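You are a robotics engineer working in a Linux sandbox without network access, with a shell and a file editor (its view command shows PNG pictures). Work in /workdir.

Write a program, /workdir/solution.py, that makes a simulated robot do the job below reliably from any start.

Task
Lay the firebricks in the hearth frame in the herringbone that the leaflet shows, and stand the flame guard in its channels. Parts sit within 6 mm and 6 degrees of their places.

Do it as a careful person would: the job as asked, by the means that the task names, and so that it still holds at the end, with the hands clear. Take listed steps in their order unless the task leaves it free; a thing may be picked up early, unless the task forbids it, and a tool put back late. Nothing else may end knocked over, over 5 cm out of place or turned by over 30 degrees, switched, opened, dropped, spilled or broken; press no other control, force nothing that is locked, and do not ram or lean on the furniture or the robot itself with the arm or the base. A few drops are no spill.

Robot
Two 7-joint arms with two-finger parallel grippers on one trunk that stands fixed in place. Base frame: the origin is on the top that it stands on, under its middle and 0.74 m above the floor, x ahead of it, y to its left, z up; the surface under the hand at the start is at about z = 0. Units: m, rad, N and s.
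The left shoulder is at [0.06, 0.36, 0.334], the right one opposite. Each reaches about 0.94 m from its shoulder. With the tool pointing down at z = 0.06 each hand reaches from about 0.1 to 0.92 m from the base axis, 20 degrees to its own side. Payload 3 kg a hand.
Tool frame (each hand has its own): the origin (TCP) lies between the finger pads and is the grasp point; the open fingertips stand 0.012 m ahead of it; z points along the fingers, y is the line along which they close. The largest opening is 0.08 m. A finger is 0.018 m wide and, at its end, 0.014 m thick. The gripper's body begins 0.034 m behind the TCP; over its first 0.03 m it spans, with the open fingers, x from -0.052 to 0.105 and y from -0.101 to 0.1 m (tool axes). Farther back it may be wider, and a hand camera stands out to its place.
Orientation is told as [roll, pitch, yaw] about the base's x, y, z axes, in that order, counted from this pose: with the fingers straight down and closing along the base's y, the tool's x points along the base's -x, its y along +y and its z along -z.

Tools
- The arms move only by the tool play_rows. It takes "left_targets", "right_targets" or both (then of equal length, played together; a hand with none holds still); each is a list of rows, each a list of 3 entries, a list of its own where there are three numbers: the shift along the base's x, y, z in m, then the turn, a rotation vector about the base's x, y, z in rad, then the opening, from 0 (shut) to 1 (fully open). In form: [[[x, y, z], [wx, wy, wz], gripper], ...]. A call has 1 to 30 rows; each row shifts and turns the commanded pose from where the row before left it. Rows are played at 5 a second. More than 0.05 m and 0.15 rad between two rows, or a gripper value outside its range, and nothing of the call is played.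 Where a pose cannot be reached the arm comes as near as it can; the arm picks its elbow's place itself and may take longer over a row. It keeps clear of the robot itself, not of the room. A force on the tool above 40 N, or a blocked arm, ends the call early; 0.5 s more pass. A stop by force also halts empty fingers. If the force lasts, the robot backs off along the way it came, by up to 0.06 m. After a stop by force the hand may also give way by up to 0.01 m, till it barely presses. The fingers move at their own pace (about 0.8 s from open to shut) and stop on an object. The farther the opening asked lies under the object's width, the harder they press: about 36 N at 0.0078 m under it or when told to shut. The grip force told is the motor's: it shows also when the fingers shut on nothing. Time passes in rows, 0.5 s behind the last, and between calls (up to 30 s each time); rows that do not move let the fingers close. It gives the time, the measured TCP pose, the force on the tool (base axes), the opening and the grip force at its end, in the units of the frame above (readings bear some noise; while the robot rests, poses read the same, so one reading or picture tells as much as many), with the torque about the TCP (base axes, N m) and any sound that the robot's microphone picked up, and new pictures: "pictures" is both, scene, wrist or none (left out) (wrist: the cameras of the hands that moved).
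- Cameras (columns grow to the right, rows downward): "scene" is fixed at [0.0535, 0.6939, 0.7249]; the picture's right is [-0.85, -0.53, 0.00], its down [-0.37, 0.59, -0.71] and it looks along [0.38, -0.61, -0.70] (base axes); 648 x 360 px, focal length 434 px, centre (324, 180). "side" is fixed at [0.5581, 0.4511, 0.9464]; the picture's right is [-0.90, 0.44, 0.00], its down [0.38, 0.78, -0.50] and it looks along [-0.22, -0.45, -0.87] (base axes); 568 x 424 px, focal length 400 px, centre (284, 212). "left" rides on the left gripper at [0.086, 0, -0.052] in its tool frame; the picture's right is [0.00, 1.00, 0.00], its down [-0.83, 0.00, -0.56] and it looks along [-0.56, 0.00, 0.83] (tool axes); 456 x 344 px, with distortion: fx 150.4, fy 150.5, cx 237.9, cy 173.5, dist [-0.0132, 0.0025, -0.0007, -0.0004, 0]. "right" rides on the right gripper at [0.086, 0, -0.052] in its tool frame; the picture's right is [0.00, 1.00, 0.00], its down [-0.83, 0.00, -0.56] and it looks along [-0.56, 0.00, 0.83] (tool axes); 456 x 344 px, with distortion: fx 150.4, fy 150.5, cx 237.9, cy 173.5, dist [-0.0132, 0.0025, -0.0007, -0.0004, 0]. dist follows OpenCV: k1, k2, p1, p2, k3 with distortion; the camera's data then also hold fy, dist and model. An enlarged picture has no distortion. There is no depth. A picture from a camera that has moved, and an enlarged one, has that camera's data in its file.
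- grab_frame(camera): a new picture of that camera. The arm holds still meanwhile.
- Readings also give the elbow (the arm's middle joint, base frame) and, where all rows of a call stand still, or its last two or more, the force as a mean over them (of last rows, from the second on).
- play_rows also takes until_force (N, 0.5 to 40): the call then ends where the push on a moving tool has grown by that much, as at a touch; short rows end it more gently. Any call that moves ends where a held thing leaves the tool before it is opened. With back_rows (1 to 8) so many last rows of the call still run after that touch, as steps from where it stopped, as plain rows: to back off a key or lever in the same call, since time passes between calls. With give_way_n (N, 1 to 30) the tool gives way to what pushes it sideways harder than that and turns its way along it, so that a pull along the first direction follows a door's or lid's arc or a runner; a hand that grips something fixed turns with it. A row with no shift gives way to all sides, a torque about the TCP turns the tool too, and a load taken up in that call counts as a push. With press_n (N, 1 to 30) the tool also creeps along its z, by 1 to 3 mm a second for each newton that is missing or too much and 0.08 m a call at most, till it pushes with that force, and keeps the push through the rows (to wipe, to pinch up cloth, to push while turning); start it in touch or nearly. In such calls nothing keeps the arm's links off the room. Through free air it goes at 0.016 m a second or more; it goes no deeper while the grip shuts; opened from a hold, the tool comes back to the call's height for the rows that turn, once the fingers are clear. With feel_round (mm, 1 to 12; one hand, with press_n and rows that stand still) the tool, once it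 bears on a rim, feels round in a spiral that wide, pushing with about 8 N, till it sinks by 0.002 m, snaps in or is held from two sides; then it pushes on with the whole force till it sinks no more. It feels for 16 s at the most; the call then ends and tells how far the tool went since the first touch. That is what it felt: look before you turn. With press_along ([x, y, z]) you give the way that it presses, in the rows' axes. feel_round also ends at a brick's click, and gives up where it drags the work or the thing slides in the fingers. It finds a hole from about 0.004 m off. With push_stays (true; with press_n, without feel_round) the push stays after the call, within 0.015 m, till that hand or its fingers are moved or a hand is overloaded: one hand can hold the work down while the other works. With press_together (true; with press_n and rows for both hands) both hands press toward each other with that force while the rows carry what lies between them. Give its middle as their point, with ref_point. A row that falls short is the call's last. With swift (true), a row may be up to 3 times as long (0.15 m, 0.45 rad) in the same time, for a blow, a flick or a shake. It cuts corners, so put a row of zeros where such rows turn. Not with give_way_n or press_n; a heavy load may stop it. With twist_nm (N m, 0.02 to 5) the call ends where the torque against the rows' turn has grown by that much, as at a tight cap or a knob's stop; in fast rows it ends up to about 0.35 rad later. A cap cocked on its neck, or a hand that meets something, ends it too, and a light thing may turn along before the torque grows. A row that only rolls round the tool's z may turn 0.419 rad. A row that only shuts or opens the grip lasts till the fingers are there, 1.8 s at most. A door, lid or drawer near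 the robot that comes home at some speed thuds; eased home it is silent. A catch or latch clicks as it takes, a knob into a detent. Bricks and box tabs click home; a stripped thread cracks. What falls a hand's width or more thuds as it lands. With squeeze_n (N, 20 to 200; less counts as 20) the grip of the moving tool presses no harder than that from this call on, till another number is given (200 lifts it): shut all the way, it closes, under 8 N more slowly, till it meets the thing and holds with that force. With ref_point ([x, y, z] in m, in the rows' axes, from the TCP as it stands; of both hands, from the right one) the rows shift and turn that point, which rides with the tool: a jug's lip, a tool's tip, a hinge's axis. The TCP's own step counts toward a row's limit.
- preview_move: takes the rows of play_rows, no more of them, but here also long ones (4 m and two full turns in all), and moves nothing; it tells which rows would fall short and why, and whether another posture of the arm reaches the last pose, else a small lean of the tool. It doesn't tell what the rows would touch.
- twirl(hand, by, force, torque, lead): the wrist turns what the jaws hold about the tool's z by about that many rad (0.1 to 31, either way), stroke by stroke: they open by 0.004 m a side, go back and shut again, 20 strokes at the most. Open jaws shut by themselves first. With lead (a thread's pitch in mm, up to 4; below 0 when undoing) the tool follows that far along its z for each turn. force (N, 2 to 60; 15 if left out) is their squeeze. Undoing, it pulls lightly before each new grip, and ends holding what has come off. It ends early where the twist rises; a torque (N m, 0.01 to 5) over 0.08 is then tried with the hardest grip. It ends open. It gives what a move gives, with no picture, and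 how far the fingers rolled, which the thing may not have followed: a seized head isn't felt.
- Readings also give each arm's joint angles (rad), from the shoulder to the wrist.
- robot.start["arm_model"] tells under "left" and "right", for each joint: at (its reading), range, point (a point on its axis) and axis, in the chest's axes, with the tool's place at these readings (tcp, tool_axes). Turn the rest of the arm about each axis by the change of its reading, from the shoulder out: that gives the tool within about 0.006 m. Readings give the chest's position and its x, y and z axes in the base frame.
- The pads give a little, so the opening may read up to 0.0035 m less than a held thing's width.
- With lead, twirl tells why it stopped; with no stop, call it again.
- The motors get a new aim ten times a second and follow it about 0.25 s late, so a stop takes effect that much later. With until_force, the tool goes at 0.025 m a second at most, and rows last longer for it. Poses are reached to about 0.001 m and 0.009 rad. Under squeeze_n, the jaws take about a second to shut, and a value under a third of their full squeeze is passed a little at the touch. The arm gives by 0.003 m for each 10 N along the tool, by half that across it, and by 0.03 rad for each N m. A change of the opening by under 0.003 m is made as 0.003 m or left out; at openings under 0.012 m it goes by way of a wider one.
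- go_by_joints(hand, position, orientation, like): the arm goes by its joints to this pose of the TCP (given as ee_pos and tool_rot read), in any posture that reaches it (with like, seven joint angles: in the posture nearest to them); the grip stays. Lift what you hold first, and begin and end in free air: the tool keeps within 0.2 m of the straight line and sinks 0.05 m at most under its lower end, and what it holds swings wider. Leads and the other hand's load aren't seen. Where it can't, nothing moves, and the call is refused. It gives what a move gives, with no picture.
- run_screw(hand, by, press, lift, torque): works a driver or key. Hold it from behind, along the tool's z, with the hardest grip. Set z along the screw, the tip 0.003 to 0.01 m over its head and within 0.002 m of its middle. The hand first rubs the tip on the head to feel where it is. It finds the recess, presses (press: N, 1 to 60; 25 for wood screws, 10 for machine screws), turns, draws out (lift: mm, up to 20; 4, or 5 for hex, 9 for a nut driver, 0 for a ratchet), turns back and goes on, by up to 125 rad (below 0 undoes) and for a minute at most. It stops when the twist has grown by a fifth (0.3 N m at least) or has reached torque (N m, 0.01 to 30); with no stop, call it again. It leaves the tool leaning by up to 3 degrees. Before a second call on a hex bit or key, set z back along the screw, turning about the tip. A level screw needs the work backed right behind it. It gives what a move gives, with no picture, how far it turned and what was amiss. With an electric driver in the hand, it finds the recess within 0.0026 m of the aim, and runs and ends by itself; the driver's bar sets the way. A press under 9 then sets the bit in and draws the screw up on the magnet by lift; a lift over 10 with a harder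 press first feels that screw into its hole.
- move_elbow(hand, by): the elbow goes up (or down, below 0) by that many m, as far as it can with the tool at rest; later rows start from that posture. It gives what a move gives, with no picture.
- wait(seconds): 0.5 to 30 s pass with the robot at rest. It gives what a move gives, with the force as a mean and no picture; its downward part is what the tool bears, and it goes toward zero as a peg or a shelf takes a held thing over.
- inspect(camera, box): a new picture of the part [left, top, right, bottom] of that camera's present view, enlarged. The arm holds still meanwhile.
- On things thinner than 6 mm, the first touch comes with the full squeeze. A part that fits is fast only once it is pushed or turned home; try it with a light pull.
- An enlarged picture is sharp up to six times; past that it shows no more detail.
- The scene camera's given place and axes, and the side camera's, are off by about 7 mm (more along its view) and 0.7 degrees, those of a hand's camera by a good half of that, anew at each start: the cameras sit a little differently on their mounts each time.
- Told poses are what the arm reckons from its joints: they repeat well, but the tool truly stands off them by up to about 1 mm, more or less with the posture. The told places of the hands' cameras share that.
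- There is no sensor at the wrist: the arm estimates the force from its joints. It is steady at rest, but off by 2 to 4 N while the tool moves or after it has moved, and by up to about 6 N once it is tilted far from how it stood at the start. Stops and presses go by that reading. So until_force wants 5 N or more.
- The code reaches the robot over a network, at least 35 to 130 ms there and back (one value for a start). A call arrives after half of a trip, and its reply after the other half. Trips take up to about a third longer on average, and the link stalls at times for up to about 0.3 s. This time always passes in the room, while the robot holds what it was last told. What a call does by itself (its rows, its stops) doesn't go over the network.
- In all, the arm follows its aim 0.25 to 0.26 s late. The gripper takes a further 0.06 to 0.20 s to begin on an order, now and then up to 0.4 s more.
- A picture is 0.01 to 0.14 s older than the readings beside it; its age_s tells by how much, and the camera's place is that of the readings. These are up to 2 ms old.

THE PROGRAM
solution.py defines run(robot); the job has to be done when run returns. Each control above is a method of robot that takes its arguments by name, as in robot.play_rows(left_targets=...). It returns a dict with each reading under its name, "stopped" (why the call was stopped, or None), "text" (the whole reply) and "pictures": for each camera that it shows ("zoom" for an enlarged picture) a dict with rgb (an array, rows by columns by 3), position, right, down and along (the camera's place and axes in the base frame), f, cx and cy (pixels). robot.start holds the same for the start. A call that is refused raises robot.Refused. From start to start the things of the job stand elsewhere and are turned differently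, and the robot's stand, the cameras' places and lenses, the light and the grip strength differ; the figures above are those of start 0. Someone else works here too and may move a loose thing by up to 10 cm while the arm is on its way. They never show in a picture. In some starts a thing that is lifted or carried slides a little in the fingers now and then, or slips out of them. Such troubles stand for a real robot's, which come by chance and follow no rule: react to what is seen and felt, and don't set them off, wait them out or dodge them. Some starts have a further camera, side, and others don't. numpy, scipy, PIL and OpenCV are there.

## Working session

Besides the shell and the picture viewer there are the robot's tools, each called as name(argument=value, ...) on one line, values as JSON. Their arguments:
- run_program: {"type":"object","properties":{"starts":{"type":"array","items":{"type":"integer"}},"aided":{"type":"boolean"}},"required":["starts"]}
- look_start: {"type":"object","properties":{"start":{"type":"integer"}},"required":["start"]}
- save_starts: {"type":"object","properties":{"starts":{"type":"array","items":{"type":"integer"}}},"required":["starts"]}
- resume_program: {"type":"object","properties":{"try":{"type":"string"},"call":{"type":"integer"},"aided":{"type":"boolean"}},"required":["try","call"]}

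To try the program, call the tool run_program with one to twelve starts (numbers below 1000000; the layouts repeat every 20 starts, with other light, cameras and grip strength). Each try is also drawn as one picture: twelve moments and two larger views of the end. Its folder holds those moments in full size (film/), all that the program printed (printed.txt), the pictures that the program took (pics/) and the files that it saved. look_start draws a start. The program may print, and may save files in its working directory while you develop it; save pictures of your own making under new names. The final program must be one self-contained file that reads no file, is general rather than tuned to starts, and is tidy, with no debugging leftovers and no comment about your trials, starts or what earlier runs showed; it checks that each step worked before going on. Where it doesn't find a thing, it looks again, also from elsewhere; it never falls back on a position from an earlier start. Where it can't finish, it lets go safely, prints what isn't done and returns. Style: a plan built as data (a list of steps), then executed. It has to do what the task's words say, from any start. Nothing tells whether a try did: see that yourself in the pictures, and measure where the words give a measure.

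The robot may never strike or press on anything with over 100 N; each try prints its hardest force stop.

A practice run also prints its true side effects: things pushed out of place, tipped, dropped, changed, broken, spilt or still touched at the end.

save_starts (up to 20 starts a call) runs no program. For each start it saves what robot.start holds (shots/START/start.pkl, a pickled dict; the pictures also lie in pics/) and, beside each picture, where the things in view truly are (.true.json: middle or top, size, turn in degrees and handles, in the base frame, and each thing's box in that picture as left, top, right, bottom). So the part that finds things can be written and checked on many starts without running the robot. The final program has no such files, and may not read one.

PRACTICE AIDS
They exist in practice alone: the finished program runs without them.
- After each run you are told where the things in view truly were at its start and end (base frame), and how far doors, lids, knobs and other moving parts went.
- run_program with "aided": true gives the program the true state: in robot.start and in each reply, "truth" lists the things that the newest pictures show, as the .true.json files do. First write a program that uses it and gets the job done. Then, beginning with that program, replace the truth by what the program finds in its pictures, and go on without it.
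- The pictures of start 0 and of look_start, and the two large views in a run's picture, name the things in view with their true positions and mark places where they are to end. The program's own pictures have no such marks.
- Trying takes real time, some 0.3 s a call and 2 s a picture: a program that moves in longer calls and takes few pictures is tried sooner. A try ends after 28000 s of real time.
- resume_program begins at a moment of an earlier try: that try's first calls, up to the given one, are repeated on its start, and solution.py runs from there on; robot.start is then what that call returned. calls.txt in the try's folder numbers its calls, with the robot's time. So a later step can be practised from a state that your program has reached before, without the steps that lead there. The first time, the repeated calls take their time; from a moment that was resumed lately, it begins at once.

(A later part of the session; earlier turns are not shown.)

View /workdir/tmp/m.png

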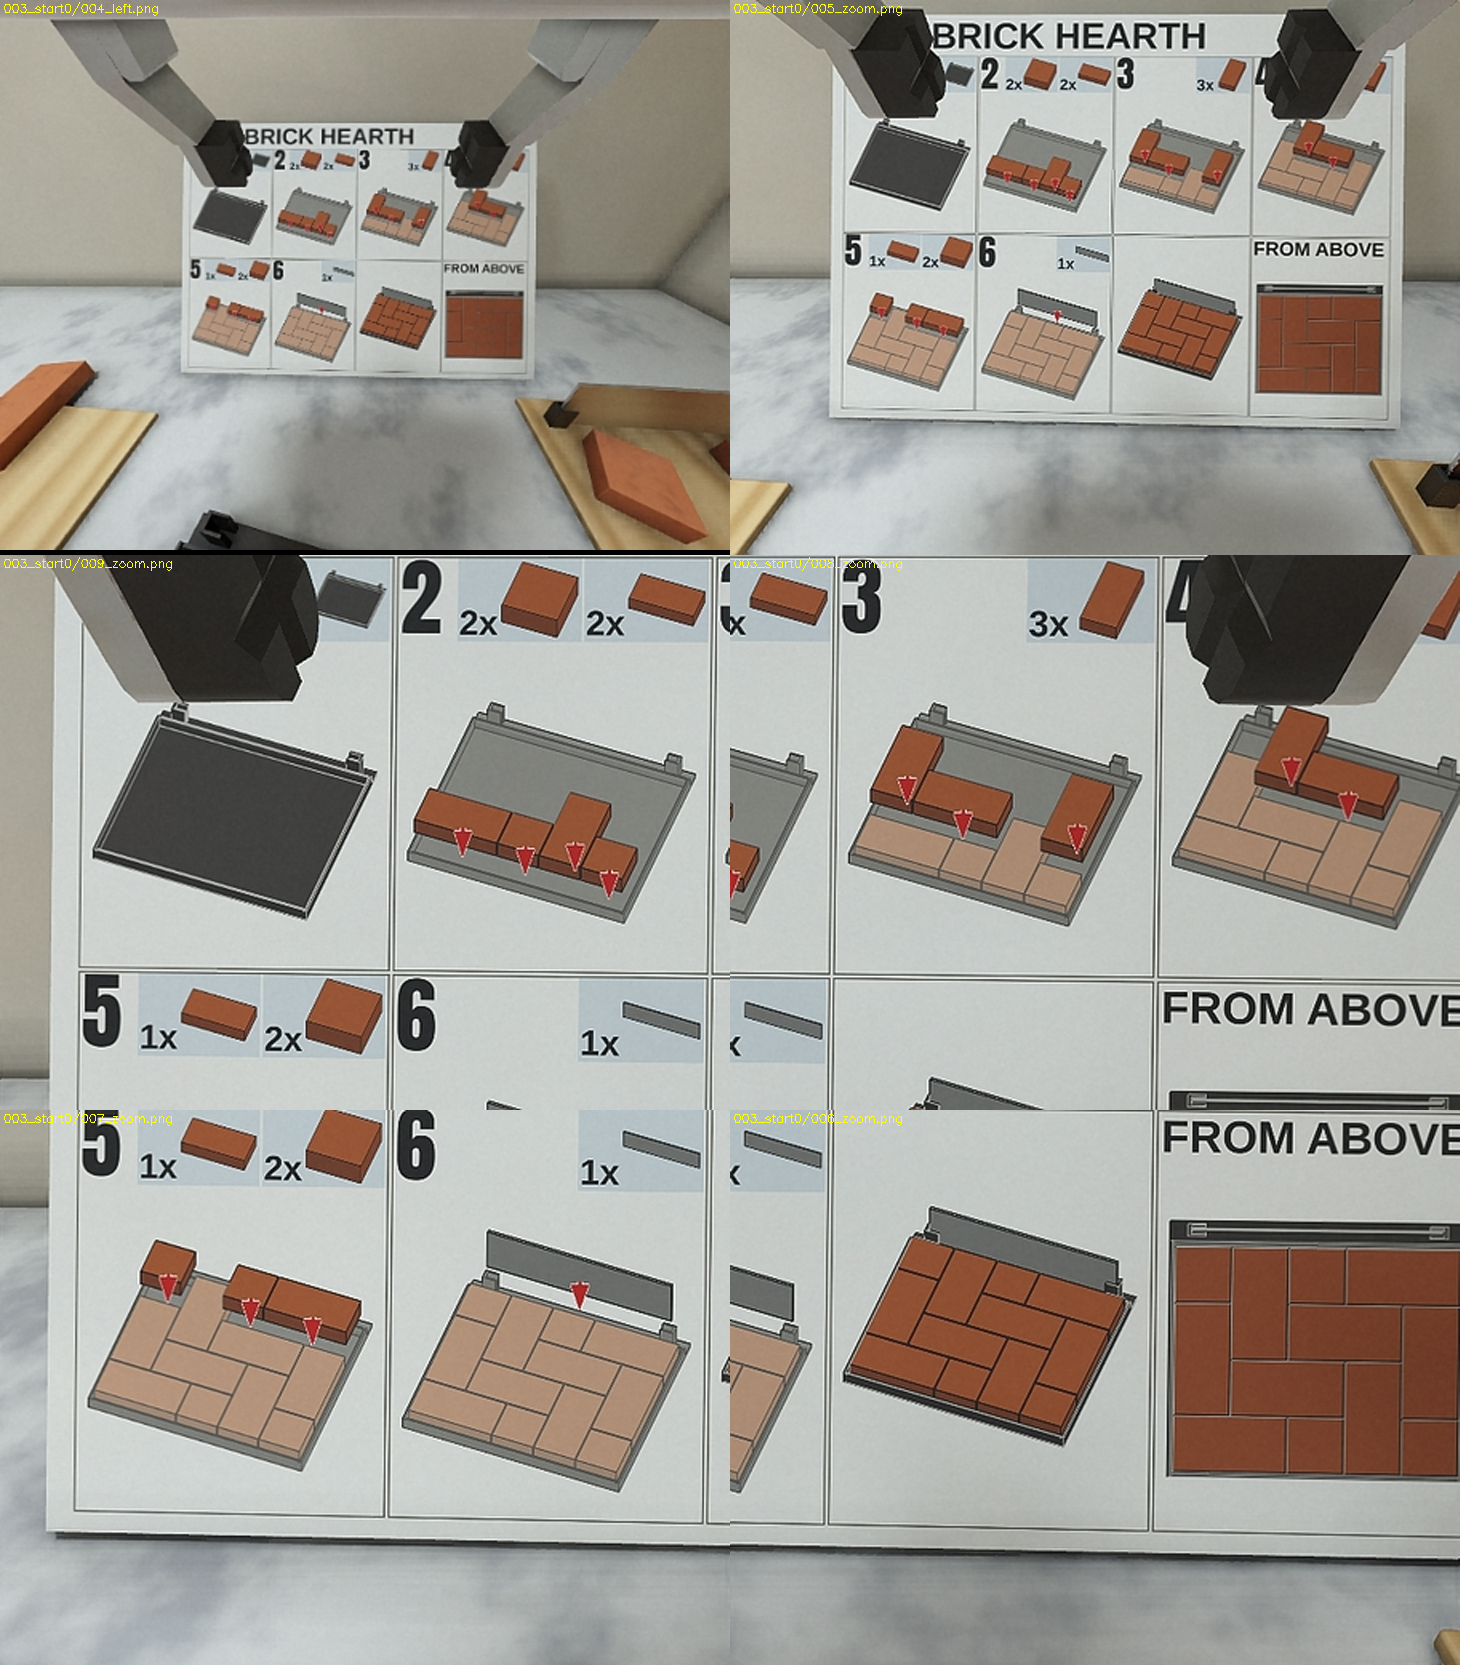

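View /workdir/tmp/m2.png

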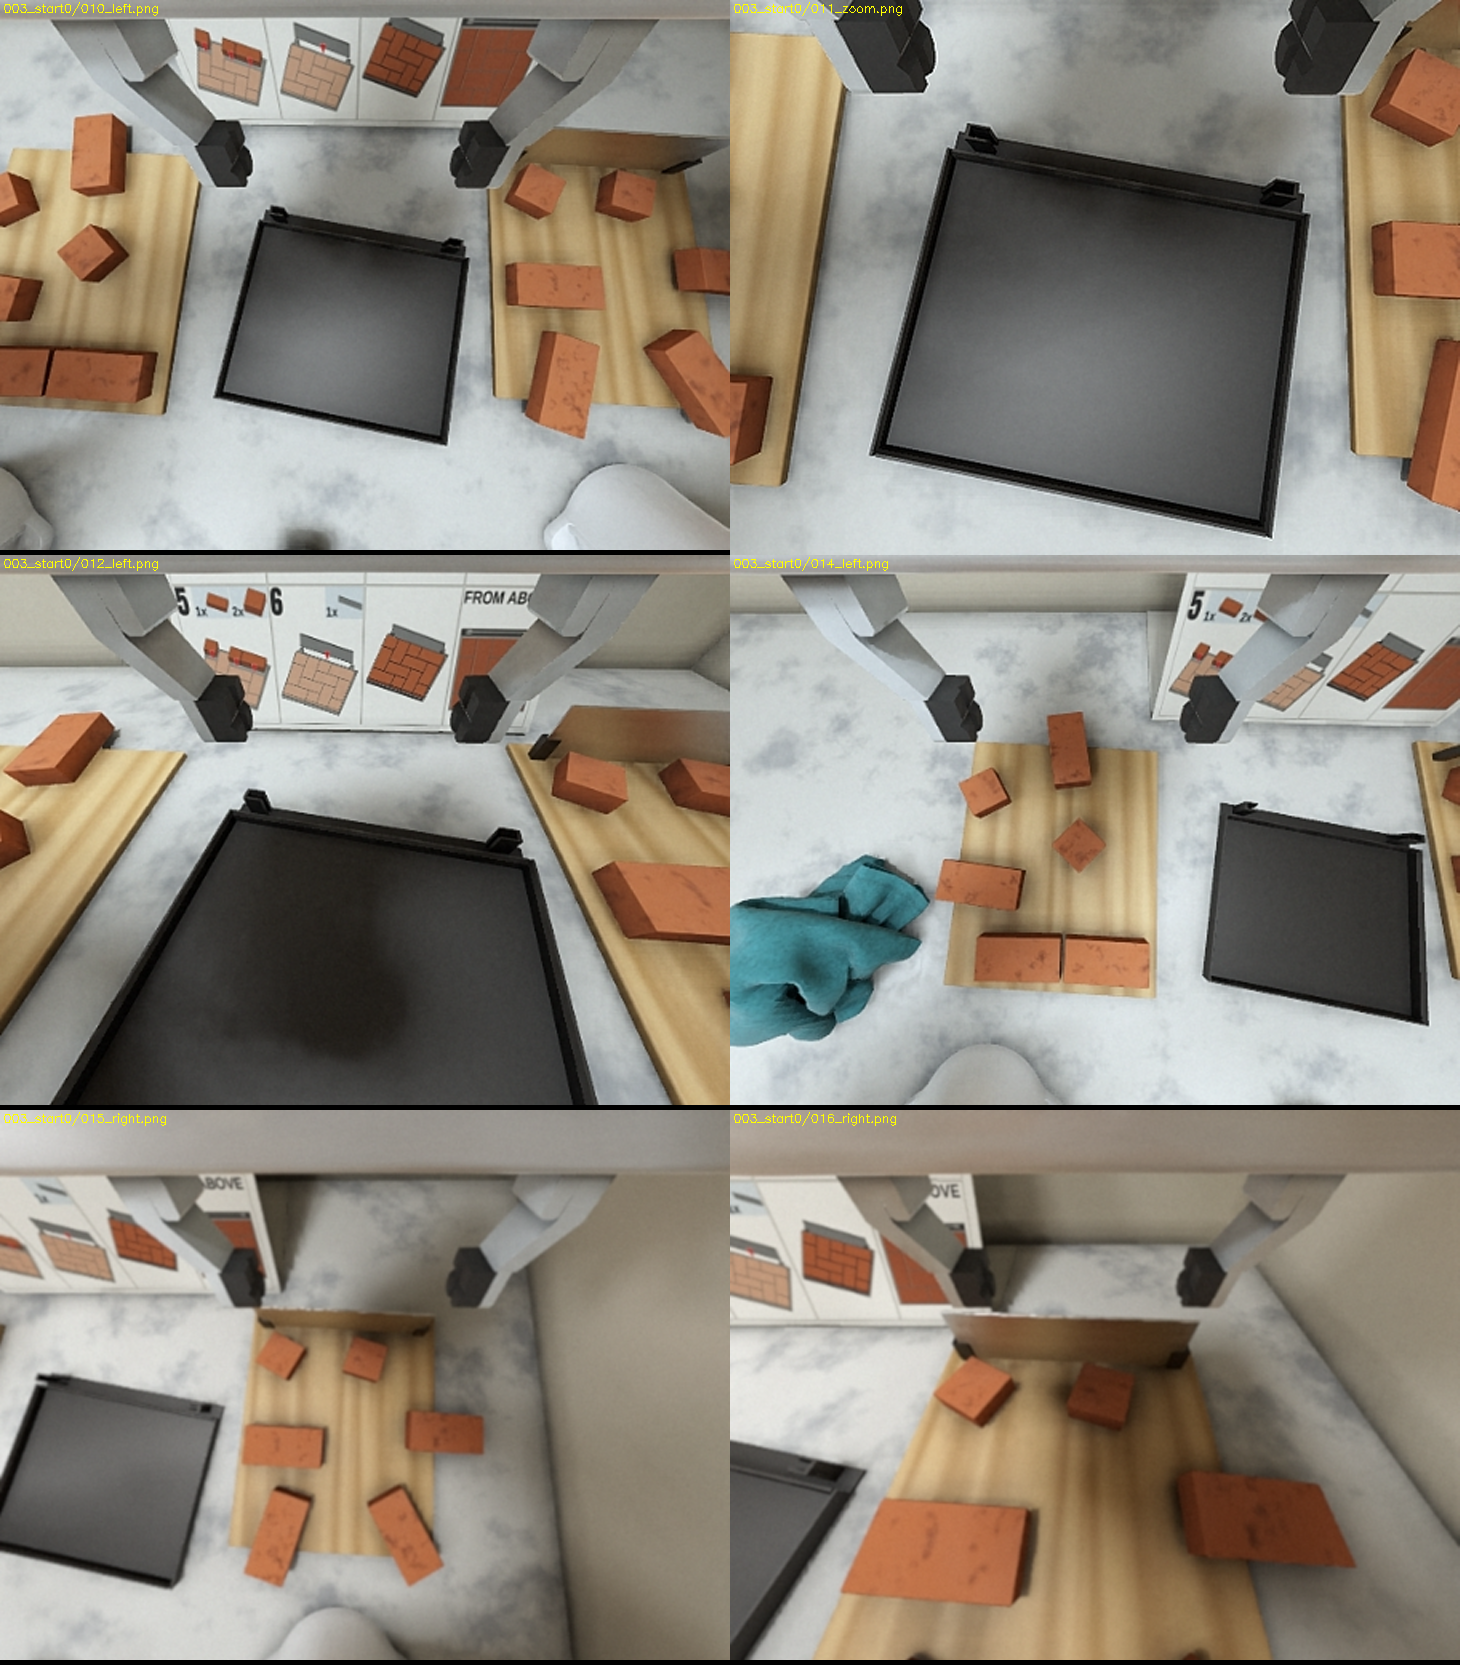

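```bash
cd /workdir; cat > lib0.py <<'EOF'
import numpy as np, pickle, time
from scipy.spatial.transform import Rotation as Rot
class B:
    def __init__(s,robot):
        s.r=robot; s.st=dict(robot.start); s.log=[('start',dict(robot.start))]
    def save(s):
        pickle.dump(s.log,open('log.pkl','wb'))
    def pose(s,h):
        return np.array(s.st[h+'_ee_pos']),Rot.from_euler('xyz',s.st[h+'_tool_rot'])
    def rows(s,h,p,rpy,g,n=None,step=0.04):
        p0,R0=s.pose(h); dp=np.array(p)-p0; w=(Rot.from_euler('xyz',rpy)*R0.inv()).as_rotvec()
        n=n or int(max(np.linalg.norm(dp)/step,np.linalg.norm(w)/0.14))+1
        return [[list(dp/n),list(w/n),g]]*n
    def go(s,h,p,rpy=(0,0,0),g=1.0,tag='go',step=0.04,**k):
        rows=s.rows(h,p,rpy,g,step=step)
        for i in range(0,len(rows),28):
            r=s.r.play_rows(**{h+'_targets':rows[i:i+28]+[[[0,0,0],[0,0,0],g]]},**k); s.st.update(r)
        print(h,np.round(p,4),np.round(rpy,3),'->',r[h+'_ee_pos'],r[h+'_tool_rot'],r['stopped'],r['clock'],r[h+'_joint angles'],r[h+'_wrist_force'],r[h+'_opening'])
        s.log.append((tag,r))
        return r
    def zoom(s,h,box,tag='zoom'):
        z=s.r.inspect(camera=h,box=[int(v) for v in box]); z=dict(z); z['hand']=h; z['pose']=(s.st.get(h+'_ee_pos'),s.st.get(h+'_tool_rot'))
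        s.log.append((tag,z)); return z
    def zoom_at(s,h,P,half,tag='zoom'):
        p,R=s.pose(h); T=R.as_matrix()@np.diag([-1,1,-1.]); c=p+T@[0.086,0,-0.052]
        A=np.array([[0,1,0],[-0.8266,0,-0.5628],[-0.5628,0,0.8266]])@T.T
        q=A@(np.array(P)-c); u=238+150*q[0]/q[2]; v=173+150*q[1]/q[2]; w=max(38,150*half/q[2])
        u=np.clip(u,w,456-w); v=np.clip(v,.755*w,344-.755*w)
        return s.zoom(h,[u-w,v-.755*w,u+w,v+.755*w],tag)
EOF
cat lib0.py > solution.py; cat >> solution.py <<'EOF'
def run(robot):
    b=B(robot); t=time.time()
    b.go('right',(0.45,-0.38,0.30),(0,0.45,0),tag='rb',pictures='wrist')
    b.zoom('right',[100,50,376,258],'rbz')
    b.go('left',(0.45,0.28,0.30),(0,0.45,0),tag='lb',pictures='wrist')
    b.zoom('left',[100,50,376,258],'lbz')
    r=b.go('left',(0.42,-0.04,0.24),(0,0.45,0),tag='fr',pictures='wrist')
    b.zoom('left',[120,60,360,240],'frz')
    r=b.go('left',(0.46,-0.06,0.27),(0,-0.45,0),tag='lf',pictures='wrist')
    b.zoom('left',[100,70,376,278],'lfz')
    b.zoom('left',[70,100,200,198],'lfz2')
    print(robot.start.get('truth'))
    print(time.time()-t)
    b.save()
EOF
```

```text
(no output)
```

run_program(starts=[1,2,3,4,5,6,7,8,9,10], aided=true)

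```text
start 1: the program ran to its end; ended at 9 s after 9 calls; force stops 0; side effects: none; picture: runs/004_start1/film.png
truly, at the start (base frame, m): hearth frame middle [0.388, -0.033, 0.015], turned 87.0 degrees; long firebrick middle [0.387, -0.5, 0.018], turned 13.0 degrees; square firebrick middle [0.403, -0.403, 0.019], turned 35.0 degrees; long firebrick middle [0.339, -0.273, 0.019], turned -177.0 degrees; square firebrick middle [0.442, -0.317, 0.019], turned -36.0 degrees; long firebrick middle [0.203, -0.462, 0.018], turned -48.0 degrees; long firebrick middle [0.207, -0.272, 0.018], turned 40.0 degrees; long firebrick middle [0.469, 0.278, 0.019], turned -92.0 degrees; long firebrick middle [0.319, 0.349, 0.019], turned -99.0 degrees; long firebrick middle [0.218, 0.194, 0.019], turned -67.0 degrees; square firebrick middle [0.321, 0.204, 0.019], turned -158.0 degrees; square firebrick middle [0.452, 0.398, 0.018], turned -155.0 degrees; long firebrick middle [0.235, 0.362, 0.019], turned -99.0 degrees; flame guard middle [0.51, -0.365, 0.038], turned -90.0 degrees; parts board middle [0.375, -0.365, 0.017], turned -90.0 degrees; firebrick hearth leaflet middle [0.647, -0.048, 0.133], turned -90.0 degrees
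truly, at the end (base frame, m): hearth frame middle [0.388, -0.033, 0.015], turned 87.0 degrees; long firebrick middle [0.387, -0.5, 0.018], turned 13.0 degrees; square firebrick middle [0.403, -0.403, 0.019], turned 35.0 degrees; long firebrick middle [0.339, -0.273, 0.019], turned -177.0 degrees; square firebrick middle [0.442, -0.317, 0.019], turned -36.0 degrees; long firebrick middle [0.203, -0.462, 0.018], turned -48.0 degrees; long firebrick middle [0.207, -0.272, 0.018], turned 40.0 degrees; long firebrick middle [0.469, 0.278, 0.019], turned -92.0 degrees; long firebrick middle [0.319, 0.349, 0.019], turned -99.0 degrees; long firebrick middle [0.218, 0.194, 0.019], turned -67.0 degrees; square firebrick middle [0.321, 0.204, 0.019], turned -158.0 degrees; square firebrick middle [0.452, 0.398, 0.018], turned -155.0 degrees; long firebrick middle [0.235, 0.362, 0.019], turned -99.0 degrees; flame guard middle [0.51, -0.365, 0.038], turned -90.0 degrees; firebrick hearth leaflet middle [0.647, -0.048, 0.133], turned -90.0 degrees; parts board middle [0.375, -0.365, 0.017], turned -90.0 degrees
 ] -> [0.4599, -0.0599, 0.2698] [-0.007, -0.444, 0.007] None 8.3 [0.562, 0.07, 0.297, 2.239, -0.621, 0.625, 1.333] [-0.9, 1.8, -2.7] 0.0802
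[{'name': 'hearth frame', 'centre': [0.388, -0.033, 0.015], 'size': [0.259, 0.227, 0.03], 'yaw': 87.0, 'tilt': 0, 'foot_top_z': [0.0, 0.03]}, {'name': 'long firebrick', 'centre': [0.387, -0.5, 0.018], 'size': [0.099, 0.049, 0.022], 'yaw': 13.0, 'tilt': 13, 'foot_top_z': [0.0, 0.037]}, {'name': 'square firebrick', 'centre': [0.403, -0.403, 0.019], 'size': [0.049, 0.049, 0.022], 'yaw': 35.0, 'tilt': 0, 'foot_top_z': [0.008, 0.03]}, {'name': 'long firebrick', 'centre': [0.339, -0.273, 0.019], 'size': [0.099, 0.049, 0.022], 'yaw': -177.0, 'tilt': 0, 'foot_top_z': [0.008, 0.03]}, {'name': 'square firebrick', 'centre': [0.442, -0.317, 0.019], 'size': [0.049, 0.049, 0.022], 'yaw': -36.0, 'tilt': 0, 'foot_top_z': [0.008, 0.03]}, {'name': 'long firebrick', 'centre': [0.203, -0.462, 0.018], 'size': [0.099, 0.049, 0.022], 'yaw': -48.0, 'tilt': 8, 'foot_top_z': [0.0, 0.035]}, {'name': 'long firebrick', 'centre': [0.207, -0.272, 0.018], 'size': [0.099, 0.049, 0.022], 'yaw': 40.0, 'tilt': 8, 'foot_top_z': [0.0, 0.036]}, {'name': 'long firebrick', 'centre': [0.469, 0.278, 0.019], 'size': [0.099, 0.049, 0.022], 'yaw': -92.0, 'tilt': 0, 'foot_top_z': [0.008, 0.03]}, {'name': 'long firebrick', 'centre': [0.319, 0.349, 0.019], 'size': [0.099, 0.049, 0.022], 'yaw': -99.0, 'tilt': 0, 'foot_top_z': [0.008, 0.03]}, {'name': 'long firebrick', 'centre': [0.218, 0.194, 0.019], 'size': [0.099, 0.049, 0.022], 'yaw': -67.0, 'tilt': 0, 'foot_top_z': [0.008, 0.03]}, {'name': 'square firebrick', 'centre': [0.321, 0.204, 0.019], 'size': [0.049, 0.049, 0.022], 'yaw': -158.0, 'tilt': 0, 'foot_top_z': [0.008, 0.03]}, {'name': 'square firebrick', 'centre': [0.452, 0.398, 0.018], 'size': [0.049, 0.049, 0.022], 'yaw': -155.0, 'tilt': 13, 'foot_top_z': [0.0, 0.037]}, {'name': 'long firebrick', 'centre': [0.235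, 0.362, 0.019], 'size': [0.099, 0.049, 0.022], 'yaw': -99.0, 'tilt': 0, 'foot_top_z': [0.008, 0.03]}, {'name': 'flame guard', 'centre': [0.51, -0.365, 0.038], 'size': [0.22, 0.003, 0.06], 'yaw': -90.0, 'tilt': 0, 'foot_top_z': [0.008, 0.068]}, {'name': 'parts board', 'centre': [0.375, -0.365, 0.017], 'size': [0.26, 0.32, 0.034], 'yaw': -90.0, 'tilt': 0, 'foot_top_z': [0.0, 0.034]}, {'name': 'firebrick hearth leaflet', 'centre': [0.647, -0.048, 0.133], 'size': [0.42, 0.193, 0.265], 'yaw': -90.0, 'tilt': 0, 'foot_top_z': [0.0, 0.265]}]
9.674766540527344

start 2: the program ran to its end; ended at 9 s after 9 calls; force stops 0; side effects: none; picture: runs/004_start2/film.png
truly, at the start (base frame, m): hearth frame middle [0.34, -0.091, 0.015], turned 6.0 degrees; long firebrick middle [0.328, -0.476, 0.019], turned -83.0 degrees; square firebrick middle [0.441, -0.468, 0.019], turned 164.0 degrees; long firebrick middle [0.313, -0.345, 0.019], turned -83.0 degrees; square firebrick middle [0.385, -0.343, 0.019], turned -24.0 degrees; long firebrick middle [0.22, -0.418, 0.019], turned 170.0 degrees; long firebrick middle [0.224, -0.294, 0.019], turned 171.0 degrees; long firebrick middle [0.27, 0.128, 0.019], turned -129.0 degrees; long firebrick middle [0.345, 0.281, 0.019], turned -90.0 degrees; long firebrick middle [0.441, 0.24, 0.019], turned 10.0 degrees; square firebrick middle [0.49, 0.123, 0.019], turned 166.0 degrees; square firebrick middle [0.276, 0.314, 0.019], turned -16.0 degrees; long firebrick middle [0.246, 0.236, 0.019], turned 0.0 degrees; flame guard middle [0.484, -0.391, 0.038], turned -83.0 degrees; firebrick hearth leaflet middle [0.652, -0.097, 0.133], turned -90.0 degrees; parts board middle [0.35, -0.407, 0.017], turned -83.0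 degrees
truly, at the end (base frame, m): hearth frame middle [0.34, -0.091, 0.015], turned 6.0 degrees; long firebrick middle [0.328, -0.476, 0.019], turned -83.0 degrees; square firebrick middle [0.441, -0.468, 0.019], turned 164.0 degrees; long firebrick middle [0.313, -0.345, 0.019], turned -83.0 degrees; square firebrick middle [0.385, -0.343, 0.019], turned -24.0 degrees; long firebrick middle [0.22, -0.418, 0.019], turned 170.0 degrees; long firebrick middle [0.224, -0.294, 0.019], turned 171.0 degrees; long firebrick middle [0.27, 0.128, 0.019], turned -129.0 degrees; long firebrick middle [0.345, 0.281, 0.019], turned -90.0 degrees; long firebrick middle [0.441, 0.24, 0.019], turned 10.0 degrees; square firebrick middle [0.49, 0.123, 0.019], turned 166.0 degrees; square firebrick middle [0.276, 0.314, 0.019], turned -16.0 degrees; long firebrick middle [0.246, 0.236, 0.019], turned 0.0 degrees; flame guard middle [0.484, -0.391, 0.038], turned -83.0 degrees; firebrick hearth leaflet middle [0.652, -0.097, 0.133], turned -90.0 degrees; parts board middle [0.35, -0.407, 0.017], turned -83.0 degrees
45  0.  ] -> [0.4598, -0.0602, 0.2707] [0.004, -0.454, 0.0] None 8.5 [0.707, 0.066, 0.154, 2.239, -0.627, 0.625, 1.335] [0.9, -0.3, 2.9] 0.0801
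[{'name': 'hearth frame', 'centre': [0.34, -0.091, 0.015], 'size': [0.259, 0.227, 0.03], 'yaw': 6.0, 'tilt': 0, 'foot_top_z': [0.0, 0.03]}, {'name': 'long firebrick', 'centre': [0.328, -0.476, 0.019], 'size': [0.099, 0.049, 0.022], 'yaw': -83.0, 'tilt': 0, 'foot_top_z': [0.008, 0.03]}, {'name': 'square firebrick', 'centre': [0.441, -0.468, 0.019], 'size': [0.049, 0.049, 0.022], 'yaw': 164.0, 'tilt': 0, 'foot_top_z': [0.008, 0.03]}, {'name': 'long firebrick', 'centre': [0.313, -0.345, 0.019], 'size': [0.099, 0.049, 0.022], 'yaw': -83.0, 'tilt': 0, 'foot_top_z': [0.008, 0.03]}, {'name': 'square firebrick', 'centre': [0.385, -0.343, 0.019], 'size': [0.049, 0.049, 0.022], 'yaw': -24.0, 'tilt': 0, 'foot_top_z': [0.008, 0.03]}, {'name': 'long firebrick', 'centre': [0.22, -0.418, 0.019], 'size': [0.099, 0.049, 0.022], 'yaw': 170.0, 'tilt': 0, 'foot_top_z': [0.008, 0.03]}, {'name': 'long firebrick', 'centre': [0.224, -0.294, 0.019], 'size': [0.099, 0.049, 0.022], 'yaw': 171.0, 'tilt': 0, 'foot_top_z': [0.008, 0.03]}, {'name': 'long firebrick', 'centre': [0.27, 0.128, 0.019], 'size': [0.099, 0.049, 0.022], 'yaw': -129.0, 'tilt': 0, 'foot_top_z': [0.008, 0.03]}, {'name': 'long firebrick', 'centre': [0.345, 0.281, 0.019], 'size': [0.099, 0.049, 0.022], 'yaw': -90.0, 'tilt': 0, 'foot_top_z': [0.008, 0.03]}, {'name': 'long firebrick', 'centre': [0.441, 0.24, 0.019], 'size': [0.099, 0.049, 0.022], 'yaw': 10.0, 'tilt': 0, 'foot_top_z': [0.008, 0.03]}, {'name': 'square firebrick', 'centre': [0.49, 0.123, 0.019], 'size': [0.049, 0.049, 0.022], 'yaw': 166.0, 'tilt': 0, 'foot_top_z': [0.008, 0.03]}, {'name': 'square firebrick', 'centre': [0.276, 0.314, 0.019], 'size': [0.049, 0.049, 0.022], 'yaw': -16.0, 'tilt': 0, 'foot_top_z': [0.008, 0.03]}, {'name': 'long firebrick', 'centre': [0.246,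 0.236, 0.019], 'size': [0.099, 0.049, 0.022], 'yaw': 0.0, 'tilt': 0, 'foot_top_z': [0.008, 0.03]}, {'name': 'flame guard', 'centre': [0.484, -0.391, 0.038], 'size': [0.22, 0.003, 0.06], 'yaw': -83.0, 'tilt': 0, 'foot_top_z': [0.008, 0.068]}, {'name': 'firebrick hearth leaflet', 'centre': [0.652, -0.097, 0.133], 'size': [0.42, 0.193, 0.265], 'yaw': -90.0, 'tilt': 0, 'foot_top_z': [0.0, 0.265]}, {'name': 'parts board', 'centre': [0.35, -0.407, 0.017], 'size': [0.26, 0.32, 0.034], 'yaw': -83.0, 'tilt': 0, 'foot_top_z': [0.0, 0.034]}]
9.022063970565796

start 3: the program ran to its end; ended at 9 s after 9 calls; force stops 0; side effects: none; picture: runs/004_start3/film.png
truly, at the start (base frame, m): hearth frame middle [0.355, -0.08, 0.015], turned 176.0 degrees; long firebrick middle [0.36, -0.503, 0.017], turned -5.0 degrees; square firebrick middle [0.43, -0.415, 0.019], turned -90.0 degrees; long firebrick middle [0.345, -0.299, 0.019], turned -90.0 degrees; square firebrick middle [0.427, -0.293, 0.019], turned -168.0 degrees; long firebrick middle [0.249, -0.411, 0.019], turned 160.0 degrees; long firebrick middle [0.216, -0.273, 0.019], turned 154.0 degrees; long firebrick middle [0.502, 0.354, 0.019], turned -121.0 degrees; long firebrick middle [0.365, 0.324, 0.019], turned -47.0 degrees; long firebrick middle [0.209, 0.212, 0.019], turned -146.0 degrees; square firebrick middle [0.42, 0.205, 0.019], turned 168.0 degrees; square firebrick middle [0.502, 0.241, 0.019], turned 27.0 degrees; long firebrick middle [0.248, 0.335, 0.019], turned -71.0 degrees; flame guard middle [0.51, -0.365, 0.038], turned -90.0 degrees; firebrick hearth leaflet middle [0.646, -0.041, 0.133], turned -91.0 degrees; parts board middle [0.375, -0.365, 0.017], turned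 -90.0 degrees
truly, at the end (base frame, m): hearth frame middle [0.355, -0.08, 0.015], turned 176.0 degrees; long firebrick middle [0.36, -0.503, 0.017], turned -5.0 degrees; square firebrick middle [0.43, -0.415, 0.019], turned -90.0 degrees; long firebrick middle [0.345, -0.299, 0.019], turned -90.0 degrees; square firebrick middle [0.427, -0.293, 0.019], turned -168.0 degrees; long firebrick middle [0.249, -0.411, 0.019], turned 160.0 degrees; long firebrick middle [0.216, -0.273, 0.019], turned 154.0 degrees; long firebrick middle [0.502, 0.354, 0.019], turned -121.0 degrees; long firebrick middle [0.365, 0.324, 0.019], turned -47.0 degrees; long firebrick middle [0.209, 0.212, 0.019], turned -146.0 degrees; square firebrick middle [0.42, 0.205, 0.019], turned 168.0 degrees; square firebrick middle [0.502, 0.241, 0.019], turned 27.0 degrees; long firebrick middle [0.248, 0.335, 0.019], turned -71.0 degrees; flame guard middle [0.51, -0.365, 0.038], turned -90.0 degrees; firebrick hearth leaflet middle [0.646, -0.041, 0.133], turned -91.0 degrees; parts board middle [0.375, -0.365, 0.017], turned -90.0 degrees
.  ] -> [0.4599, -0.0599, 0.2704] [0.003, -0.443, 0.002] None 8.4 [0.585, 0.07, 0.276, 2.236, -0.621, 0.634, 1.328] [0.0, 0.9, -0.7] 0.08
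[{'name': 'hearth frame', 'centre': [0.355, -0.08, 0.015], 'size': [0.259, 0.227, 0.03], 'yaw': 176.0, 'tilt': 0, 'foot_top_z': [0.0, 0.03]}, {'name': 'long firebrick', 'centre': [0.36, -0.503, 0.017], 'size': [0.099, 0.049, 0.022], 'yaw': -5.0, 'tilt': 14, 'foot_top_z': [0.0, 0.035]}, {'name': 'square firebrick', 'centre': [0.43, -0.415, 0.019], 'size': [0.049, 0.049, 0.022], 'yaw': -90.0, 'tilt': 0, 'foot_top_z': [0.008, 0.03]}, {'name': 'long firebrick', 'centre': [0.345, -0.299, 0.019], 'size': [0.099, 0.049, 0.022], 'yaw': -90.0, 'tilt': 0, 'foot_top_z': [0.008, 0.03]}, {'name': 'square firebrick', 'centre': [0.427, -0.293, 0.019], 'size': [0.049, 0.049, 0.022], 'yaw': -168.0, 'tilt': 0, 'foot_top_z': [0.008, 0.03]}, {'name': 'long firebrick', 'centre': [0.249, -0.411, 0.019], 'size': [0.099, 0.049, 0.022], 'yaw': 160.0, 'tilt': 0, 'foot_top_z': [0.008, 0.03]}, {'name': 'long firebrick', 'centre': [0.216, -0.273, 0.019], 'size': [0.099, 0.049, 0.022], 'yaw': 154.0, 'tilt': 0, 'foot_top_z': [0.008, 0.03]}, {'name': 'long firebrick', 'centre': [0.502, 0.354, 0.019], 'size': [0.099, 0.049, 0.022], 'yaw': -121.0, 'tilt': 0, 'foot_top_z': [0.008, 0.03]}, {'name': 'long firebrick', 'centre': [0.365, 0.324, 0.019], 'size': [0.099, 0.049, 0.022], 'yaw': -47.0, 'tilt': 0, 'foot_top_z': [0.008, 0.03]}, {'name': 'long firebrick', 'centre': [0.209, 0.212, 0.019], 'size': [0.099, 0.049, 0.022], 'yaw': -146.0, 'tilt': 0, 'foot_top_z': [0.008, 0.03]}, {'name': 'square firebrick', 'centre': [0.42, 0.205, 0.019], 'size': [0.049, 0.049, 0.022], 'yaw': 168.0, 'tilt': 0, 'foot_top_z': [0.008, 0.03]}, {'name': 'square firebrick', 'centre': [0.502, 0.241, 0.019], 'size': [0.049, 0.049, 0.022], 'yaw': 27.0, 'tilt': 0, 'foot_top_z': [0.008, 0.03]}, {'name': 'long firebrick', 'centre': [0.248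, 0.335, 0.019], 'size': [0.099, 0.049, 0.022], 'yaw': -71.0, 'tilt': 0, 'foot_top_z': [0.008, 0.03]}, {'name': 'flame guard', 'centre': [0.51, -0.365, 0.038], 'size': [0.22, 0.003, 0.06], 'yaw': -90.0, 'tilt': 0, 'foot_top_z': [0.008, 0.068]}, {'name': 'firebrick hearth leaflet', 'centre': [0.646, -0.041, 0.133], 'size': [0.42, 0.193, 0.265], 'yaw': -91.0, 'tilt': 0, 'foot_top_z': [0.0, 0.265]}, {'name': 'parts board', 'centre': [0.375, -0.365, 0.017], 'size': [0.26, 0.32, 0.034], 'yaw': -90.0, 'tilt': 0, 'foot_top_z': [0.0, 0.034]}]
8.603410482406616

start 4: the program ran to its end; ended at 9 s after 9 calls; force stops 0; side effects: none; picture: runs/004_start4/film.png
truly, at the start (base frame, m): hearth frame middle [0.378, -0.042, 0.015], turned -87.0 degrees; long firebrick middle [0.35, -0.502, 0.019], turned -79.0 degrees; square firebrick middle [0.439, -0.46, 0.019], turned -22.0 degrees; long firebrick middle [0.332, -0.309, 0.019], turned -93.0 degrees; square firebrick middle [0.406, -0.313, 0.019], turned 39.0 degrees; long firebrick middle [0.219, -0.474, 0.019], turned 152.0 degrees; long firebrick middle [0.208, -0.284, 0.019], turned -94.0 degrees; long firebrick middle [0.528, 0.232, 0.019], turned -76.0 degrees; long firebrick middle [0.35, 0.348, 0.019], turned 7.0 degrees; long firebrick middle [0.24, 0.161, 0.019], turned -156.0 degrees; square firebrick middle [0.44, 0.202, 0.019], turned -31.0 degrees; square firebrick middle [0.474, 0.336, 0.019], turned -150.0 degrees; long firebrick middle [0.208, 0.286, 0.018], turned 92.0 degrees; flame guard middle [0.493, -0.384, 0.038], turned -93.0 degrees; firebrick hearth leaflet middle [0.645, -0.066, 0.133], turned -91.0 degrees; parts board middle [0.359, -0.376, 0.017], turned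 -93.0 degrees
truly, at the end (base frame, m): hearth frame middle [0.378, -0.042, 0.015], turned -87.0 degrees; long firebrick middle [0.35, -0.502, 0.019], turned -79.0 degrees; square firebrick middle [0.439, -0.46, 0.019], turned -22.0 degrees; long firebrick middle [0.332, -0.309, 0.019], turned -93.0 degrees; square firebrick middle [0.406, -0.313, 0.019], turned 39.0 degrees; long firebrick middle [0.219, -0.474, 0.019], turned 152.0 degrees; long firebrick middle [0.208, -0.284, 0.019], turned -94.0 degrees; long firebrick middle [0.528, 0.232, 0.019], turned -76.0 degrees; long firebrick middle [0.35, 0.348, 0.019], turned 7.0 degrees; long firebrick middle [0.24, 0.161, 0.019], turned -156.0 degrees; square firebrick middle [0.44, 0.202, 0.019], turned -31.0 degrees; square firebrick middle [0.474, 0.336, 0.019], turned -150.0 degrees; long firebrick middle [0.208, 0.286, 0.018], turned 92.0 degrees; flame guard middle [0.493, -0.384, 0.038], turned -93.0 degrees; firebrick hearth leaflet middle [0.645, -0.066, 0.133], turned -91.0 degrees; parts board middle [0.359, -0.376, 0.017], turned -93.0 degrees
  0.  ] -> [0.4592, -0.0599, 0.2692] [-0.007, -0.449, 0.007] None 8.5 [0.586, 0.068, 0.272, 2.243, -0.628, 0.62, 1.34] [2.3, 2.1, -0.9] 0.08
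[{'name': 'hearth frame', 'centre': [0.378, -0.042, 0.015], 'size': [0.259, 0.227, 0.03], 'yaw': -87.0, 'tilt': 0, 'foot_top_z': [0.0, 0.03]}, {'name': 'long firebrick', 'centre': [0.35, -0.502, 0.019], 'size': [0.099, 0.049, 0.022], 'yaw': -79.0, 'tilt': 0, 'foot_top_z': [0.008, 0.03]}, {'name': 'square firebrick', 'centre': [0.439, -0.46, 0.019], 'size': [0.049, 0.049, 0.022], 'yaw': -22.0, 'tilt': 0, 'foot_top_z': [0.008, 0.03]}, {'name': 'long firebrick', 'centre': [0.332, -0.309, 0.019], 'size': [0.099, 0.049, 0.022], 'yaw': -93.0, 'tilt': 0, 'foot_top_z': [0.008, 0.03]}, {'name': 'square firebrick', 'centre': [0.406, -0.313, 0.019], 'size': [0.049, 0.049, 0.022], 'yaw': 39.0, 'tilt': 0, 'foot_top_z': [0.008, 0.03]}, {'name': 'long firebrick', 'centre': [0.219, -0.474, 0.019], 'size': [0.099, 0.049, 0.022], 'yaw': 152.0, 'tilt': 0, 'foot_top_z': [0.008, 0.03]}, {'name': 'long firebrick', 'centre': [0.208, -0.284, 0.019], 'size': [0.099, 0.049, 0.022], 'yaw': -94.0, 'tilt': 0, 'foot_top_z': [0.008, 0.03]}, {'name': 'long firebrick', 'centre': [0.528, 0.232, 0.019], 'size': [0.099, 0.049, 0.022], 'yaw': -76.0, 'tilt': 0, 'foot_top_z': [0.008, 0.03]}, {'name': 'long firebrick', 'centre': [0.35, 0.348, 0.019], 'size': [0.099, 0.049, 0.022], 'yaw': 7.0, 'tilt': 0, 'foot_top_z': [0.008, 0.03]}, {'name': 'long firebrick', 'centre': [0.24, 0.161, 0.019], 'size': [0.099, 0.049, 0.022], 'yaw': -156.0, 'tilt': 0, 'foot_top_z': [0.008, 0.03]}, {'name': 'square firebrick', 'centre': [0.44, 0.202, 0.019], 'size': [0.049, 0.049, 0.022], 'yaw': -31.0, 'tilt': 0, 'foot_top_z': [0.008, 0.03]}, {'name': 'square firebrick', 'centre': [0.474, 0.336, 0.019], 'size': [0.049, 0.049, 0.022], 'yaw': -150.0, 'tilt': 0, 'foot_top_z': [0.008, 0.03]}, {'name': 'long firebrick', 'centre': [0.208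, 0.286, 0.018], 'size': [0.099, 0.049, 0.022], 'yaw': 92.0, 'tilt': 16, 'foot_top_z': [0.0, 0.035]}, {'name': 'flame guard', 'centre': [0.493, -0.384, 0.038], 'size': [0.22, 0.003, 0.06], 'yaw': -93.0, 'tilt': 0, 'foot_top_z': [0.008, 0.068]}, {'name': 'firebrick hearth leaflet', 'centre': [0.645, -0.066, 0.133], 'size': [0.42, 0.193, 0.265], 'yaw': -91.0, 'tilt': 0, 'foot_top_z': [0.0, 0.265]}, {'name': 'parts board', 'centre': [0.359, -0.376, 0.017], 'size': [0.26, 0.32, 0.034], 'yaw': -93.0, 'tilt': 0, 'foot_top_z': [0.0, 0.034]}]
8.759971380233765

start 5: the program ran to its end; ended at 9 s after 9 calls; force stops 0; side effects: none; picture: runs/004_start5/film.png
truly, at the start (base frame, m): hearth frame middle [0.339, -0.052, 0.015], turned 7.0 degrees; long firebrick middle [0.345, -0.431, 0.019], turned -90.0 degrees; square firebrick middle [0.43, -0.415, 0.019], turned -90.0 degrees; long firebrick middle [0.348, -0.317, 0.019], turned 96.0 degrees; square firebrick middle [0.43, -0.315, 0.019], turned -90.0 degrees; long firebrick middle [0.207, -0.448, 0.018], turned 130.0 degrees; long firebrick middle [0.26, -0.299, 0.019], turned -90.0 degrees; long firebrick middle [0.524, 0.301, 0.019], turned -178.0 degrees; long firebrick middle [0.426, 0.224, 0.019], turned 101.0 degrees; long firebrick middle [0.222, 0.192, 0.019], turned 169.0 degrees; square firebrick middle [0.54, 0.226, 0.018], turned 19.0 degrees; square firebrick middle [0.502, 0.385, 0.019], turned -152.0 degrees; long firebrick middle [0.336, 0.339, 0.019], turned -66.0 degrees; flame guard middle [0.51, -0.365, 0.038], turned -90.0 degrees; firebrick hearth leaflet middle [0.641, -0.05, 0.133], turned -90.0 degrees; parts board middle [0.375, -0.365, 0.017], turned -90.0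 degrees
truly, at the end (base frame, m): hearth frame middle [0.339, -0.052, 0.015], turned 7.0 degrees; long firebrick middle [0.345, -0.431, 0.019], turned -90.0 degrees; square firebrick middle [0.43, -0.415, 0.019], turned -90.0 degrees; long firebrick middle [0.348, -0.317, 0.019], turned 96.0 degrees; square firebrick middle [0.43, -0.315, 0.019], turned -90.0 degrees; long firebrick middle [0.207, -0.448, 0.018], turned 130.0 degrees; long firebrick middle [0.26, -0.299, 0.019], turned -90.0 degrees; long firebrick middle [0.524, 0.301, 0.019], turned -178.0 degrees; long firebrick middle [0.426, 0.224, 0.019], turned 101.0 degrees; long firebrick middle [0.222, 0.192, 0.019], turned 169.0 degrees; square firebrick middle [0.54, 0.226, 0.018], turned 19.0 degrees; square firebrick middle [0.502, 0.385, 0.019], turned -152.0 degrees; long firebrick middle [0.336, 0.339, 0.019], turned -66.0 degrees; flame guard middle [0.51, -0.365, 0.038], turned -90.0 degrees; firebrick hearth leaflet middle [0.641, -0.05, 0.133], turned -90.0 degrees; parts board middle [0.375, -0.365, 0.017], turned -90.0 degrees
0.  ] -> [0.4607, -0.0601, 0.2703] [-0.005, -0.445, 0.005] None 8.5 [0.653, 0.068, 0.204, 2.239, -0.616, 0.621, 1.326] [0.5, -1.2, 3.5] 0.0801
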